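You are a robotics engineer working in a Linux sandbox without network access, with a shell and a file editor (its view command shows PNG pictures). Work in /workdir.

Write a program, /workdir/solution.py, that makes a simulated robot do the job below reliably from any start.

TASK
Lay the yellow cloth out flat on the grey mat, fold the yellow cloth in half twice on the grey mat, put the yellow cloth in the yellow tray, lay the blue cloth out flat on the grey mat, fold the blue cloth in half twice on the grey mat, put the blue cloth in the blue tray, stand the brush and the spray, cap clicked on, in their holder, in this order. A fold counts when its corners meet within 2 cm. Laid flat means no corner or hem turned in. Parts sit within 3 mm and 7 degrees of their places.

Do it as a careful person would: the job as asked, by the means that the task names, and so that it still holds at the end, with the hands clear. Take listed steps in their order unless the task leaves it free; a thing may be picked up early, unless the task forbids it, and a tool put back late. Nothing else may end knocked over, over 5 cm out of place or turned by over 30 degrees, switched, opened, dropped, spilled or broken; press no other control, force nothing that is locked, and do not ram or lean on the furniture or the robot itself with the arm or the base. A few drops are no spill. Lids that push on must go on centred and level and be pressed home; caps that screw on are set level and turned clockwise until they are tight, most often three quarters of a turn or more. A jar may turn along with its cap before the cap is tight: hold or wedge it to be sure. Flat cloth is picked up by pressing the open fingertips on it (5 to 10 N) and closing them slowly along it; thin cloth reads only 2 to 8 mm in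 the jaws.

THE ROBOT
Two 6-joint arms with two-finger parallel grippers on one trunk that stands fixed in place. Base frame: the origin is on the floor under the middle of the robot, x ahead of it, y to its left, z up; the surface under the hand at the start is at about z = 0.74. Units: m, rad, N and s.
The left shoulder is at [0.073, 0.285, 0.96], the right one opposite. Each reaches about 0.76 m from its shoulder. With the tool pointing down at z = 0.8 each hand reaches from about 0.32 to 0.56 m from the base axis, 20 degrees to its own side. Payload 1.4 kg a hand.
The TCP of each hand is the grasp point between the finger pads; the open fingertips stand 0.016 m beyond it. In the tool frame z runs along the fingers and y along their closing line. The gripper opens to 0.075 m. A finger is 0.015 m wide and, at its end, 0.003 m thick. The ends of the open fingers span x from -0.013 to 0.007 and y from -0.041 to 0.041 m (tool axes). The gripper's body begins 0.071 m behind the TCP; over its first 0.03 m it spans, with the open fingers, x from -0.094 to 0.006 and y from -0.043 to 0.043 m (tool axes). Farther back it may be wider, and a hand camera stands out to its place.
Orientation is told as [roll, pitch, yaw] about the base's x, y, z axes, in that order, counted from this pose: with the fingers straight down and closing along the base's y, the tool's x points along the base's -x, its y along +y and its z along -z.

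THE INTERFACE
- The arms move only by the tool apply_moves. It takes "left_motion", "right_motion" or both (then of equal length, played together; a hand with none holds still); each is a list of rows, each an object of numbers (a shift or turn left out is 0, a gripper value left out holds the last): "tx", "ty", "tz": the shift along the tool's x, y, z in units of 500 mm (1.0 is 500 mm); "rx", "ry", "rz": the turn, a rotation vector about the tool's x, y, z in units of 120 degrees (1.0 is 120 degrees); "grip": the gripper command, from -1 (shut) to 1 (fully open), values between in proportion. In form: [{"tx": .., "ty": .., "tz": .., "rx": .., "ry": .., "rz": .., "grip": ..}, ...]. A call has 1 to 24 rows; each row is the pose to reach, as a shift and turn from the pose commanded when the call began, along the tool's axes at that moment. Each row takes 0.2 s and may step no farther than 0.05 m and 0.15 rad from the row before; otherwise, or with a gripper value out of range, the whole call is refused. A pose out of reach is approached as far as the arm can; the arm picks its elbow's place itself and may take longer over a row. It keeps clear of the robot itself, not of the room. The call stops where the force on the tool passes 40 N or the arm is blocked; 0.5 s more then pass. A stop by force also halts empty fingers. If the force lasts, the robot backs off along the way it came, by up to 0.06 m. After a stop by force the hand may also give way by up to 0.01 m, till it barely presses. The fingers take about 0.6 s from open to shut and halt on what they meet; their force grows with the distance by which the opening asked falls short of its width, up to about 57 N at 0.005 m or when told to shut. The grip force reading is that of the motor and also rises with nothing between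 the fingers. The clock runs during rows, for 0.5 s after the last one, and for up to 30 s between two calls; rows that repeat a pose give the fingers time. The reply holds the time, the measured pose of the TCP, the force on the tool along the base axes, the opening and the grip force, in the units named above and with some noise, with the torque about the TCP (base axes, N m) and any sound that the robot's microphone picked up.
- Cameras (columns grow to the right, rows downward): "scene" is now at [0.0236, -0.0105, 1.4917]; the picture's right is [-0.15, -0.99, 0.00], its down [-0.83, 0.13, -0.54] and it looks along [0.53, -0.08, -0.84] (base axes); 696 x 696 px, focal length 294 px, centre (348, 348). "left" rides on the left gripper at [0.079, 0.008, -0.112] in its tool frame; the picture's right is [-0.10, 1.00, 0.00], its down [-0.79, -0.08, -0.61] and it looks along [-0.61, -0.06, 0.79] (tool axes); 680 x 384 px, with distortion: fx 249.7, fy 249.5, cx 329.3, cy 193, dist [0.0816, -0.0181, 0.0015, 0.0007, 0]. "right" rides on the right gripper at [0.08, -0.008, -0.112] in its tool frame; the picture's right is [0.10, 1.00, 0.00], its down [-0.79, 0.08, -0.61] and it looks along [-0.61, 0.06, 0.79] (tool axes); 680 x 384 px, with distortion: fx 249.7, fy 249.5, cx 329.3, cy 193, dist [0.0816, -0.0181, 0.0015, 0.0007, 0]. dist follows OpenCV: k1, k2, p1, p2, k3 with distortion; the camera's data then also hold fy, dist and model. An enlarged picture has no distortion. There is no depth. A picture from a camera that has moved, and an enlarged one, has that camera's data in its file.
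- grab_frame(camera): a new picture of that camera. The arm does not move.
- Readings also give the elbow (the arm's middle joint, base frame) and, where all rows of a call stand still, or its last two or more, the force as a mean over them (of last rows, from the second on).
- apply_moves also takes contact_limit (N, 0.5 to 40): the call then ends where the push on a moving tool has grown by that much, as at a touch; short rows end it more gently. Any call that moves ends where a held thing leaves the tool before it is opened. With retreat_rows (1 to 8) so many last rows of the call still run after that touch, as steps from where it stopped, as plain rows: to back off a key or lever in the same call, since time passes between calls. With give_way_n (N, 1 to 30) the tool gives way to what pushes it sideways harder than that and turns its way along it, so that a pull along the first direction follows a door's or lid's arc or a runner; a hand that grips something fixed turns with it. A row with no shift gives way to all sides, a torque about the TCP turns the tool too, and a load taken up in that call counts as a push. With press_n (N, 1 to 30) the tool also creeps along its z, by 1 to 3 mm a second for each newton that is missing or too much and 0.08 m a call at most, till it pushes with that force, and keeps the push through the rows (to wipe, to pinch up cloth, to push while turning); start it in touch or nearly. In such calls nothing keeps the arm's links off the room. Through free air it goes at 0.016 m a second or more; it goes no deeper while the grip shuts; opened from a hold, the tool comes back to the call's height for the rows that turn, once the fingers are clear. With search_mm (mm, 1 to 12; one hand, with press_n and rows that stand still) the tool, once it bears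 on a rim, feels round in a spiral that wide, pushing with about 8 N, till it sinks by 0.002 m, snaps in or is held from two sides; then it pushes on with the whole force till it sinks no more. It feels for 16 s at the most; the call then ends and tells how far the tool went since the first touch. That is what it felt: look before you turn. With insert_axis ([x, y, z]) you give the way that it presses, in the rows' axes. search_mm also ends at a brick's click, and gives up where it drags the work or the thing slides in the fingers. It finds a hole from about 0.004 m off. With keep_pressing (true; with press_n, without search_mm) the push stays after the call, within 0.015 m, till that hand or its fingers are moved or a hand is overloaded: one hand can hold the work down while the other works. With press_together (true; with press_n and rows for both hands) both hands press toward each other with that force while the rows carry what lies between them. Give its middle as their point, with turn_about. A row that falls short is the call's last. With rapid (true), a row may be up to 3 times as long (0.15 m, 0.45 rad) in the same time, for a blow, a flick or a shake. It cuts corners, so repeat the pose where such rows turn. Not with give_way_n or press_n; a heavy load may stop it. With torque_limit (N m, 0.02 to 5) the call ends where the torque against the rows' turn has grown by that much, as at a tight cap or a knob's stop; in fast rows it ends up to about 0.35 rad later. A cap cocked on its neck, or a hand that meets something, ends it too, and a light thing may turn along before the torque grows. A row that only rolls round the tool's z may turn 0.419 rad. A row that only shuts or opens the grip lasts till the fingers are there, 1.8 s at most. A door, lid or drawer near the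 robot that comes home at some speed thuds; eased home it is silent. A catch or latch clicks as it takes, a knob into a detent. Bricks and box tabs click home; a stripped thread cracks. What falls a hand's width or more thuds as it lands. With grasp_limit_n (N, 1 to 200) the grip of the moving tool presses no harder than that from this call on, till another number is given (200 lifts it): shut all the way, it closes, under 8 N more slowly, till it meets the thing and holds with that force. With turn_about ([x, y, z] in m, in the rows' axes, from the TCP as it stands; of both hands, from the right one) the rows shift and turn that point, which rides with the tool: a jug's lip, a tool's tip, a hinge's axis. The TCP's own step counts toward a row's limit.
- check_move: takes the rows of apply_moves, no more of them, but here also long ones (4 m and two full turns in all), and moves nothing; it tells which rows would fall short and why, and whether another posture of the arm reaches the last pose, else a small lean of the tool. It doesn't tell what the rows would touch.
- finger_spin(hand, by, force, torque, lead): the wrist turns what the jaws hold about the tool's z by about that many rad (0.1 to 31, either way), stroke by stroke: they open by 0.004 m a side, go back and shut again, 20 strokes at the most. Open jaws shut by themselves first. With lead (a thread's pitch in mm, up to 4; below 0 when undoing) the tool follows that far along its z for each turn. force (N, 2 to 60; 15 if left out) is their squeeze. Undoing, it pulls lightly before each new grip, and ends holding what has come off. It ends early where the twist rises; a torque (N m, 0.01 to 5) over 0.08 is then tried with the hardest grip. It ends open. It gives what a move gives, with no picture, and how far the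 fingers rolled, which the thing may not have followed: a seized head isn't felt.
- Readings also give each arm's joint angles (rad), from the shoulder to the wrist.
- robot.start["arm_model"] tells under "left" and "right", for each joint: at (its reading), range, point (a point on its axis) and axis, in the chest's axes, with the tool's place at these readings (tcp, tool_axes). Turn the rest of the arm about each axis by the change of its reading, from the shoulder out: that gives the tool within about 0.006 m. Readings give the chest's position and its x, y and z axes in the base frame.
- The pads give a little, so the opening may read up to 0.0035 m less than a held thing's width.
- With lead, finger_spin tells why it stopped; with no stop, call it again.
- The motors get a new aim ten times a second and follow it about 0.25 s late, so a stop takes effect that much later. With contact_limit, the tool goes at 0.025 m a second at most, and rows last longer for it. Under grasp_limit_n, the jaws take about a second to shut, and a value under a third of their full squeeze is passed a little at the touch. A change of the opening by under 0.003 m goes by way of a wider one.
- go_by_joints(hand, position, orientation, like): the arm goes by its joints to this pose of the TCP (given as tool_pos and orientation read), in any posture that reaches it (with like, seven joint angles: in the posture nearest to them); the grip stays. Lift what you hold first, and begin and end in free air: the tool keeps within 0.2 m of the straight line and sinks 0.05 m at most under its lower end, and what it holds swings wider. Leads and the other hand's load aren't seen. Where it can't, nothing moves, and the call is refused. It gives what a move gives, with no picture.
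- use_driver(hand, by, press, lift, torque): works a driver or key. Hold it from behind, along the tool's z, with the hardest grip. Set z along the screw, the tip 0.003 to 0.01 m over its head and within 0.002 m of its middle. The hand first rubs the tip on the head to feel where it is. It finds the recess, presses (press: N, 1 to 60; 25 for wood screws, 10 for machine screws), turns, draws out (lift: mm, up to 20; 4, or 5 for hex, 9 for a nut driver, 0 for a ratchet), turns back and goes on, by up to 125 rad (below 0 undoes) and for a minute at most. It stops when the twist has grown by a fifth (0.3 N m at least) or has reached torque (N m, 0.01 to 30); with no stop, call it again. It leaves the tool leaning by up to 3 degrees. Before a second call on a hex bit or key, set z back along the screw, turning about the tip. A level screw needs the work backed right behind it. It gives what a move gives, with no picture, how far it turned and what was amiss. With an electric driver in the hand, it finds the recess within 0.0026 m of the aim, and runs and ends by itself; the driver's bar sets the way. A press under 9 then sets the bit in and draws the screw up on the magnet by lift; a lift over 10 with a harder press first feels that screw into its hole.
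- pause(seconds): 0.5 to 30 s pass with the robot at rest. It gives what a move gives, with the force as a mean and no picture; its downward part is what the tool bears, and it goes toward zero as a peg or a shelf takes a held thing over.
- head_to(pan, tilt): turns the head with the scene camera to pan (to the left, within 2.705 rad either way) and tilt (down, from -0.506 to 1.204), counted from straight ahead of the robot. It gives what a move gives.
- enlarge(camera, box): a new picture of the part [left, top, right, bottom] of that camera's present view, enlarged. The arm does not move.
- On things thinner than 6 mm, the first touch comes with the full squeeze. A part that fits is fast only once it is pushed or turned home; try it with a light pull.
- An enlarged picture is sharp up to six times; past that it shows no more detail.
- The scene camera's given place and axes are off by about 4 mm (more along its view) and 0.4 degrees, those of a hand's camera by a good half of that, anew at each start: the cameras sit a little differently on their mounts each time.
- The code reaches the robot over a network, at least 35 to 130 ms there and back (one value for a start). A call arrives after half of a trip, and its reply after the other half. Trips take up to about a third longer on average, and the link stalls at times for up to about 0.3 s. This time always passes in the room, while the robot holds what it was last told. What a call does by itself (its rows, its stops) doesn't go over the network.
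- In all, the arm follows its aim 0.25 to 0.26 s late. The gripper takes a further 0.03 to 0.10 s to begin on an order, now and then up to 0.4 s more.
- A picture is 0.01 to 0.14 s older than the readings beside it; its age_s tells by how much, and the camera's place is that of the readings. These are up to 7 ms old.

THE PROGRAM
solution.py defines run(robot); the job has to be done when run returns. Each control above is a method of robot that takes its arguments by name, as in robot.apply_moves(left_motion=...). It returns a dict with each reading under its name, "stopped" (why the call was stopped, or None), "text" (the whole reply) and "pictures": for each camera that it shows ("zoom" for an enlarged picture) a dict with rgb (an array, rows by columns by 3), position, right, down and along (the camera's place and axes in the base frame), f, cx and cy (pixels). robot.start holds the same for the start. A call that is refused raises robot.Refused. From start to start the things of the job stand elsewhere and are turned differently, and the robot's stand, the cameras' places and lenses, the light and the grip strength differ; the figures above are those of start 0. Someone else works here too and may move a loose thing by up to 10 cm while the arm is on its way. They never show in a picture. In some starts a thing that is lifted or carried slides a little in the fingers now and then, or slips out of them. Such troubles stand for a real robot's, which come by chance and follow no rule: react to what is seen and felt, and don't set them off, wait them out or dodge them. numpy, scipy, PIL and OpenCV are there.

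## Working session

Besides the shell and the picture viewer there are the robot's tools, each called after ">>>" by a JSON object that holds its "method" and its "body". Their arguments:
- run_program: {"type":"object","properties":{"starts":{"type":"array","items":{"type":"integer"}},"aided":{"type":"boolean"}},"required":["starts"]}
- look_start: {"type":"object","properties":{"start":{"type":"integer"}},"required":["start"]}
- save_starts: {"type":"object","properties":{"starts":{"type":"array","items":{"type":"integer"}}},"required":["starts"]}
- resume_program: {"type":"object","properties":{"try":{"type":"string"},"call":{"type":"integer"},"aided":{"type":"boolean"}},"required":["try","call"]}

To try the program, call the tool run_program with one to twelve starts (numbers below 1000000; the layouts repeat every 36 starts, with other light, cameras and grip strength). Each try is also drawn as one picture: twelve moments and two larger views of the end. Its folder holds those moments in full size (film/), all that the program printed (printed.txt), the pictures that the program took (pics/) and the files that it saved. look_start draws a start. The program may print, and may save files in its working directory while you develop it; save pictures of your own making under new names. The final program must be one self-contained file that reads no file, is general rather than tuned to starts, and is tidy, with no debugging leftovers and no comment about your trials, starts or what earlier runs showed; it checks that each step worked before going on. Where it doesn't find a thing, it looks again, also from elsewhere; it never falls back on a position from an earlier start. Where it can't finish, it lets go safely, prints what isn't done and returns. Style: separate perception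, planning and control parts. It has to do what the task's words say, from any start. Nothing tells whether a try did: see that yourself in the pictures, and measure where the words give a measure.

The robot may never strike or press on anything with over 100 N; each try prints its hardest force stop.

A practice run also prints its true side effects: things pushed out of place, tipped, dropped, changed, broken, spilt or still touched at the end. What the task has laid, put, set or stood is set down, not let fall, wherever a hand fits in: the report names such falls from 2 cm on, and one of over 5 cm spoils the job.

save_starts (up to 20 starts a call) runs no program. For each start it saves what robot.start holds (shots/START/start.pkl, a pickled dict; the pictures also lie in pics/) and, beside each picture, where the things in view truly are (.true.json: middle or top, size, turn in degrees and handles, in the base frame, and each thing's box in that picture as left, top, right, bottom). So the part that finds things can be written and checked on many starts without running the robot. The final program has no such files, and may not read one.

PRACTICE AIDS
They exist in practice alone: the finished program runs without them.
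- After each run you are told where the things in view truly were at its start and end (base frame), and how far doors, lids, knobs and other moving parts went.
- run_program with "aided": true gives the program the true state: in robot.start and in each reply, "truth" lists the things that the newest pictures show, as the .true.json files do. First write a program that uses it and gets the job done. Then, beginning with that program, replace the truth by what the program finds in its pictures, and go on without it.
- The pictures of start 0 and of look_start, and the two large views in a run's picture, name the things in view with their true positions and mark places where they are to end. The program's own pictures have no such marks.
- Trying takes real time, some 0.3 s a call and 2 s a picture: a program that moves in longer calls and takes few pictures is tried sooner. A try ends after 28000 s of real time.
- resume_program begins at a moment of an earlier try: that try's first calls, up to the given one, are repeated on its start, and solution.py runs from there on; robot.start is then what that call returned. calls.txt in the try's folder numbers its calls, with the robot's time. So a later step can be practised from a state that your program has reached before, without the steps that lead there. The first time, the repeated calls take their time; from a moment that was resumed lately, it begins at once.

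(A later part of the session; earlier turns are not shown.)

```bash
cd /workdir && cat dev/dbg.py build.py && cat dev/e12.py dev/e16.py dev/e17.py
```

```text
import pickle as _pk, time as _time, os as _os
np.set_printoptions(precision=4, suppress=True, linewidth=200)
_T0 = _time.time()
def DBG(*a):
    with open('log.txt', 'a') as f: print(*a, file=f)
_N = [0]
def SAVE(name, obj):
    _N[0] += 1
    if isinstance(obj, np.ndarray):
        cv2.imwrite(f'd{_N[0]:03d}_{name}.jpg', obj[..., ::-1] if obj.ndim == 3 else obj, [1, 92])
    else:
        d = {k: ((v.p, v.R) if isinstance(v, Pose) else v) for k, v in obj.__dict__.items()}
        _pk.dump(d, open(f'd{_N[0]:03d}_{name}.pk', 'wb'))
def LOAD(f):
    v = View.__new__(View); d = _pk.load(open(f, 'rb'))
    v.__dict__.update({k: (Pose(*x) if isinstance(x, tuple) else x) for k, x in d.items()}); return v
_call = Motion.call
_CALLS = [0]
def _logged(self, name, **k):
    t0 = self.reply['time_s']; r = _call(self, name, **k); _CALLS[0] += 1
    n = len(k.get('left_motion', k.get('right_motion', [])))
    with open('texts.txt', 'a') as f: print(f'#{_CALLS[0]} {name} rows={n} dt={r.get("time_s", t0) - t0:.1f}', ' | '.join(l for l in r['text'].split('\n') if not any(w in l for w in ('elbow', 'chest', 'torque:', 'head pan', 'orientation'))) if name == 'apply_moves' else '', file=f)
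    cut = r.get('stopped') or next((key + ' ' + str(r[key]) for key in r if 'out of reach' in key), None)
    extra = [l for l in r['text'].split('\n') if ('sound' in l or 'leant' in l or 'heard' in l)]
    if cut or extra: DBG('   !', _CALLS[0], name, cut, extra)
    if 'truth' in r: self.truth = {**getattr(self, 'truth', {}), **{t['name']: t for t in r['truth']}}
    return r
Motion.call = _logged
def NOW(m): return f"[#{_CALLS[0]} t={m.reply['time_s']} real={_time.time()-_T0:.0f}]"
def DRAW(cloth, marks=(), scale=2):
    im = cv2.resize(cloth.top, None, fx=scale, fy=scale, interpolation=cv2.INTER_CUBIC)
    P = lambda p: tuple(int(v) for v in np.round((cloth.grid.pixel(p) + 0.5) * scale - 0.5))
    for c in cloth.corners:
        col = (255, 0, 0) if c.quality > 0.3 else (255, 255, 255)
        cv2.circle(im, P(c.place), 4, col, 1)
        cv2.putText(im, f'{c.quality:.2f}', P(c.place + 0.012 * c.inward), 0, 0.5, col, 1)
    for p in marks: cv2.drawMarker(im, P(p), (255, 0, 255), 1, 12, 2)
    cv2.putText(im, f'A={cloth.area*1e4:.0f}', (2, im.shape[0] - 5), 0, 0.6, (0, 255, 0), 1)
    n = max(im.shape[:2] + (330 * scale,)); out = np.zeros((n, n, 3), np.uint8); out[:im.shape[0], :im.shape[1]] = im
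    return out
def STATE(m, hs=('right',)):
    def tipz(h): p = m.pose(h); return round(((p.tip[2] - TABLE) - 0.005 * abs(p.R[2, 0])) * 1e3, 1)
    return ' | '.join(f"{h[0]} {m.pose(h).tip[:2].round(3)} z={tipz(h)} tilt={np.degrees(m.pose(h).R[2,1]):.1f} w={m.width(h)*1e3:.1f} g={m.reply[h+'_gripper_force']:.0f} F={m.force(h).round(0)}" for h in hs) + f" t={m.reply['time_s']} #{_CALLS[0]}"
_NAMES = {'brush': 'dust brush', 'spray': 'screen spray', 'cap': 'spray cap'}
def TRUTH(hand, b):
    T = getattr(hand.motion, 'truth', {}); t = T.get(_NAMES[b.kind.name])
    if not t or 'grey mat' not in T: return (b.foot - [0, 0, TABLE]).round(4).tolist()
    c = np.array(t['centre']) + np.r_[hand.room.mat.middle - T['grey mat']['top'][:2], 0]
    return f"err{((b.foot + b.axis * t['size'][2] / 2 - c) * 1e3).round(1).tolist()} tilt{t.get('tilt')}"
def SIGHT(hand, view, body, seen, tag='sight'):
    im = view.rgb.copy()
    for b, col in ((body, (0, 255, 0)), (seen, (255, 0, 255))):
        for p in view.project(silhouette(b.kind, b.foot, b.axis, view.pose.p)) if b else (): cv2.circle(im, tuple(np.round(np.clip(p, -9, 999)).astype(int).tolist()), 2, col, -1)
    SAVE(f'{tag}_{body.kind.name}', im); SAVE(f'{tag}_{body.kind.name}', view)
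    DBG(' ', tag, body.kind.name, 'expected', TRUTH(hand, body), 'seen', seen and (((seen.foot - body.foot) * 1e3).round(1).tolist(), TRUTH(hand, seen), round(float(likeness(view, item_mask(view, body.kind.colour), body.kind, seen.foot, seen.axis)), 2)))

PHOTOS = {'keep': (), 'air': False}
def SNAP(hands, hs, label):
    if label not in PHOTOS['keep']: return
    ims = []
    for h in hs:
        im = cv2.resize(hands.cameras.enlarged(h, [235, 75, 435, 188]).rgb, (400, 226), interpolation=cv2.INTER_AREA); im = np.clip(im.astype(np.float32) ** 0.8 * 3.3, 0, 255).astype(np.uint8)
        cv2.putText(im, f'{h[0]} {label} w={hands.motion.width(h)*1e3:.1f}', (3, 216), 0, 0.55, (255, 0, 255), 2); ims.append(im)
    SAVE('snap_' + label, np.vstack(ims))
def AIR(hands):
    if PHOTOS['air']: SAVE('air', hands.cameras.scene([hands.motion.pose(h).tip[:2] for h in HANDS], 0.05, 0.10).rgb)
def SEEN(job, name):
    cl, q = job.cloth, job.quad
    if cl is None: DBG('SEEN', name, None); return
    SAVE(name, cl.view); SAVE(name, DRAW(cl, q.corners))
    tips = [round(max((c.square for c in cl.corners if norm(c.place - k) < 0.016), default=0.0), 1) for k in q.corners]
    DBG('SEEN', job.colour, name, f'd{_N[0]:03d} A={cl.area*1e4:.0f} len', (q.lengths * 1e3).round().astype(int).tolist(), 'cgap', (q.corner_gaps * 1e3).round().astype(int).tolist(), 'hgap', int(q.hem_gaps.max() * 1e3), 'tips', tips, 'over', round(overhang(job.room.mat, cl.outline) * 1e3), NOW(job.hands.motion))
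def RESUMED(robot):
    """Motion, cameras and room at a resumed moment, with the start's calibration cached."""
    no = int(_os.getcwd().split('start')[-1].split('_')[0]); m = Motion(robot); c = Cameras(m); f = f'/workdir/cal/{no}.pk'
    if m.reply['time_s'] > 1:
        for h in HANDS: m.adrift[h] = True; m.resume_command(h)
    if _os.path.exists(f):
        d = _pk.load(open(f, 'rb')); c.head = d['head']; c.correction = Pose(*d['corr']); mat = Square(*d['mat'])
        for h in HANDS: m.arms[h].errors = d[h]
        m.move({h: [parking_pose(h)] for h in HANDS})
        m.call('head_to', pan=c.head[0], tilt=c.head[1]); c.whole('scene')
    else:
        mat = set_up(m, c); d = dict(head=c.head, corr=(c.correction.p, c.correction.R), mat=(mat.middle, mat.yaw), **{h: m.arms[h].errors for h in HANDS})
        _pk.dump(d, open('cal.pk', 'wb'))
    DBG(_os.getcwd(), mat, NOW(m))
    return m, c, Room(m.arms, mat)
def FILM(hands, label, hs=HANDS, box=(170, 0, 510, 192)):
    ims = []
    for h in hs:
        im = cv2.resize(hands.cameras.enlarged(h, box).rgb, (510, 288), interpolation=cv2.INTER_AREA); im = np.clip(im.astype(np.float32) ** 0.8 * 3.3, 0, 255).astype(np.uint8)[::-1, ::-1].copy()
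        cv2.putText(im, f'{h[0]} {label} z={(hands.motion.pose(h).tip[2]-TABLE)*1e3:.0f} w={hands.motion.width(h)*1e3:.1f}', (3, 280), 0, 0.6, (255, 0, 255), 2); ims.append(im)
    SAVE('film_' + label, np.vstack(ims))
def ZOOM(H, h, label, box=(215, 60, 455, 196), size=(420, 238)):
    im = cv2.resize(H.cameras.enlarged(h, box).rgb, size, interpolation=cv2.INTER_AREA); im = np.clip(im.astype(np.float32) ** 0.8 * 3.3, 0, 255).astype(np.uint8)[::-1, ::-1].copy()
    cv2.putText(im, f'{h[0]} {label} z={(H.motion.pose(h).tip[2]-TABLE)*1e3:.0f} w={H.motion.width(h)*1e3:.1f}', (3, size[1] - 8), 0, 0.55, (255, 0, 255), 2); return im
def SHEET(name, ims, cols=4):
    ims = ims + [ims[0] * 0] * (-len(ims) % cols); SAVE(name, np.vstack([np.hstack(ims[k:k + cols]) for k in range(0, len(ims), cols)]))
"""build.py [experiment.py] | build.py final : concatenates src/ into solution.py (and dev/S.py for offline use)."""
import glob,sys,re
src=''.join(open(f).read() for f in sorted(glob.glob('/workdir/src/*.py')))
dbg=open('/workdir/dev/dbg.py').read()
open('/workdir/dev/S.py','w').write(src+dbg)
if len(sys.argv)>1 and sys.argv[1]=='final':
    out=''.join(l for l in src.splitlines(True) if not re.match(r'\s*(DBG|SAVE|SNAP|AIR|SIGHT)\(',l) and '#DEV' not in l).rstrip()+'\n'
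else:
    out=src+dbg+''.join(open(f).read() for f in sys.argv[1:])
compile(out,'solution.py','exec')
open('/workdir/solution.py','w').write(out)
LIMIT = 400
def DEV_HOOK(job):
    t = job.hands.motion.reply['time_s']
    if job.state == LOOSE and t > LIMIT - 110 and job.cloth.area > 0.058 and job.last[:4] != 'fold': job.state = FLAT; DBG('FORCED flat')
    if job.state == LOOSE and job.last == 'fold1' and job.cloth.area < 0.036 and job.quad.hem_gaps.max() < 0.012: job.state = HALVED; DBG('FORCED halved')
    if job.state == LOOSE and job.last == 'fold2': job.state = QUARTERED; DBG('FORCED quartered')
    if t > LIMIT - 50 * (job.state == LOOSE): raise Failed('time')
    PHOTOS['keep'] = {LOOSE: ('top', 'spread'), FLAT: (), HALVED: ('landed', 'closed', 'lifted', 'down', 'free'), QUARTERED: ('closed', 'down')}[job.state]; PHOTOS['air'] = job.state != FLAT
def run(robot):
    global STAGGER
    try:
        no = int(_os.getcwd().split('start')[-1]); col, STAGGER, FOLD_OPENINGS[1] = LANES[no]
        m = Motion(robot); c = Cameras(m); mat = set_up(m, c); room = Room(m.arms, mat); DBG(mat, LANES[no], NOW(m)); c.whole('scene')
        jobs = {cc: ClothJob(m, c, room, cc, s) for cc, s in (('yellow', 1), ('blue', -1))}
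        for j in jobs.values(): j.find_tray()
        ItemJob(m, c, room).look()
        jobs[col].do(); DBG('DONE', NOW(m))
        if m.reply['time_s'] < LIMIT - 140: jobs['blue' if col == 'yellow' else 'yellow'].do(); DBG('DONE', NOW(m))
    except Failed as e: DBG('FAILED', e)
    except Exception:
        import traceback; DBG(traceback.format_exc())
LANES = {0: ('yellow', 0.01, 0.045), 2: ('yellow', 0.01, 0.06), 5: ('yellow', 0.012, 0.045), 6: ('yellow', 0.008, 0.05), 9: ('yellow', 0.01, 0.05), 12: ('yellow', 0.0, 0.075), 15: ('yellow', 0.01, 0.04),
         1: ('blue', 0.01, 0.05), 4: ('blue', 0.01, 0.04), 24: ('blue', 0.012, 0.06), 13: ('blue', 0.01, 0.045), 7: ('blue', 0.008, 0.045)}
def DEV_HOOK(job): pass
def zoom(H, h, label, box=(215, 60, 455, 196)):
    im = cv2.resize(H.cameras.enlarged(h, box).rgb, (480, 272), interpolation=cv2.INTER_AREA); im = np.clip(im.astype(np.float32) ** 0.8 * 3.3, 0, 255).astype(np.uint8)[::-1, ::-1].copy()
    cv2.putText(im, f'{h[0]} {label} w={H.motion.width(h)*1e3:.1f}', (3, 264), 0, 0.6, (255, 0, 255), 2); return im
def run(robot):
    global STAGGER
    try:
        m, c, room = RESUMED(robot)
        job = ClothJob(m, c, room, 'yellow', 1); job.look(); H = job.hands; q = job.quad
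        FOLD_OPENINGS[0] = 0.05
        k = q.facing(np.array([0.0, 1.0])); ends = q.midpoints[[k, k - 2]]
        pair = fold_pinches(room, ends, 0)
        plan = next(filter(None, (plan_fold(room, pair[1], room.mat.place([x, -0.01]), along(0.0)) for x in (0.02, 0.0, 0.04, -0.02))))
        job.last = 'fold1'; H.fold(plan, 0.001); job.look(); DBG('CALL', _CALLS[0]); q = job.quad
        k = q.facing(np.array([-1.0, 0.0])); a, b = q.corners[k], q.corners[(k + 1) % 4]; inward = left_of(unit(b - a))
        for h, share, force, opening in (('left', 0.25, 6, 0.05), ('right', 0.75, 14, 0.05), ('left', 0.3, 22, 0.05), ('right', 0.7, 10, 0.075)):
            p = Pinch(a + share * (b - a) + 0.025 * inward, heading(inward), 0.15, opening); pinches = {h: p}
            H.approach({h: p.pose(0.04)}, {h: opening})
            leads = H.land({h: p.pose(0.002)}, force); H.close(pinches, leads, 0.002, 10); DBG(' closed', STATE(m, [h]))
            ims = [zoom(H, h, f'F{force} o{opening*1e3:.0f}')]
            H.carry([{h: p.pose(0.04)}], 0.1); ims.append(zoom(H, h, 'lifted'))
            ims.append(cv2.resize(c.scene(p.place, 0.07, 0.03).rgb, (272, 272), interpolation=cv2.INTER_AREA))
            leads = H.land({h: p.pose(0.002)}, 4.0)
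            m.play({h: [(H.pressed_pose(h, p.pose(0.002), leads[h]).moved(0.001 * (j % 2) * np.r_[along(p.yaw), 0.0]), opening * (j + 1) / 8) for j in range(8)]}, persist=True)
            m.move({h: [p.pose(0.03)]}); ims.append(zoom(H, h, 'released'))
            SAVE('test', np.hstack(ims)); H.park([h], 0.03)
        job.look()
    except Exception:
        import traceback; DBG(traceback.format_exc())
def DEV_HOOK(job): pass
def run(robot):
    try:
        m, c, room = RESUMED(robot)
        job = ClothJob(m, c, room, 'yellow', 1); job.look(); H = job.hands; q = job.quad
        k = int(q.corner_gaps.argmax()); corner, inward = q.corners[k], q.inward(k); DBG(corner, inward)
        h = 'left'; p = Pinch(corner + 0.04 * inward, heading(inward) - np.pi / 2, 0.1, 0.0); u = np.r_[inward, 0.0]
        H.approach({h: p.pose(0.04)}, {h: 0.0})
        leads = H.land({h: p.pose(0.001)}, 6); ims = [ZOOM(H, h, 'landed')]; arm = m.arms[h]; last = 0
        for d in (0.012, 0.024, 0.036, 0.048, 0.024, -0.004):
            s = np.sign(d - last); start = m.command[h]
            end = arm.overcoming(arm.reading_for(p.pose(0.001).moved(last * u)), arm.reading_for(p.pose(0.001).moved(d * u))).led(arm.give(p.pose(), 3.2 * s * u - 7 * UP))
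            m.play({h: [(start.towards(end, (j + 1) / 3), 0.0) for j in range(3)]}); last = d
            DBG(d, STATE(m, [h]), (m.pose(h).tip - p.pose().tip) @ u); ims.append(ZOOM(H, h, f'd{d}'))
        SHEET('cure', ims)
        H.park([h], 0.04); job.look()
    except Exception:
        import traceback; DBG(traceback.format_exc())
```

```bash
cd /workdir && ls dev cal && ls -d */ | head -50
```

```text
cal:
0.pk
7.pk

dev:
S.py
__pycache__
body.py
cal0.py
cal1.py
cal2.py
cal3.py
corners.py
dbg.py
dry.py
e1.py
e10.py
e11.py
e12.py
e13.py
e14.py
e15.py
e16.py
e17.py
e2.py
e3.py
e4.py
e5.py
e6.py
e7.py
e8.py
e9.py
fake.py
lib0.py
meet.py
meet2.py
mo.py
mont.py
p1.py
pk2jpg.py
prof.py
seq.py
t1.py
t_items.py
t_pairs.py
t_plan.py
t_plan_items.py
t_stag.py
tips.py
two.py
xlib.py
zoom.py
cal/
dev/
pics/
runs/
shots/
src/
src_bak1/
src_bak2/
start0/
```

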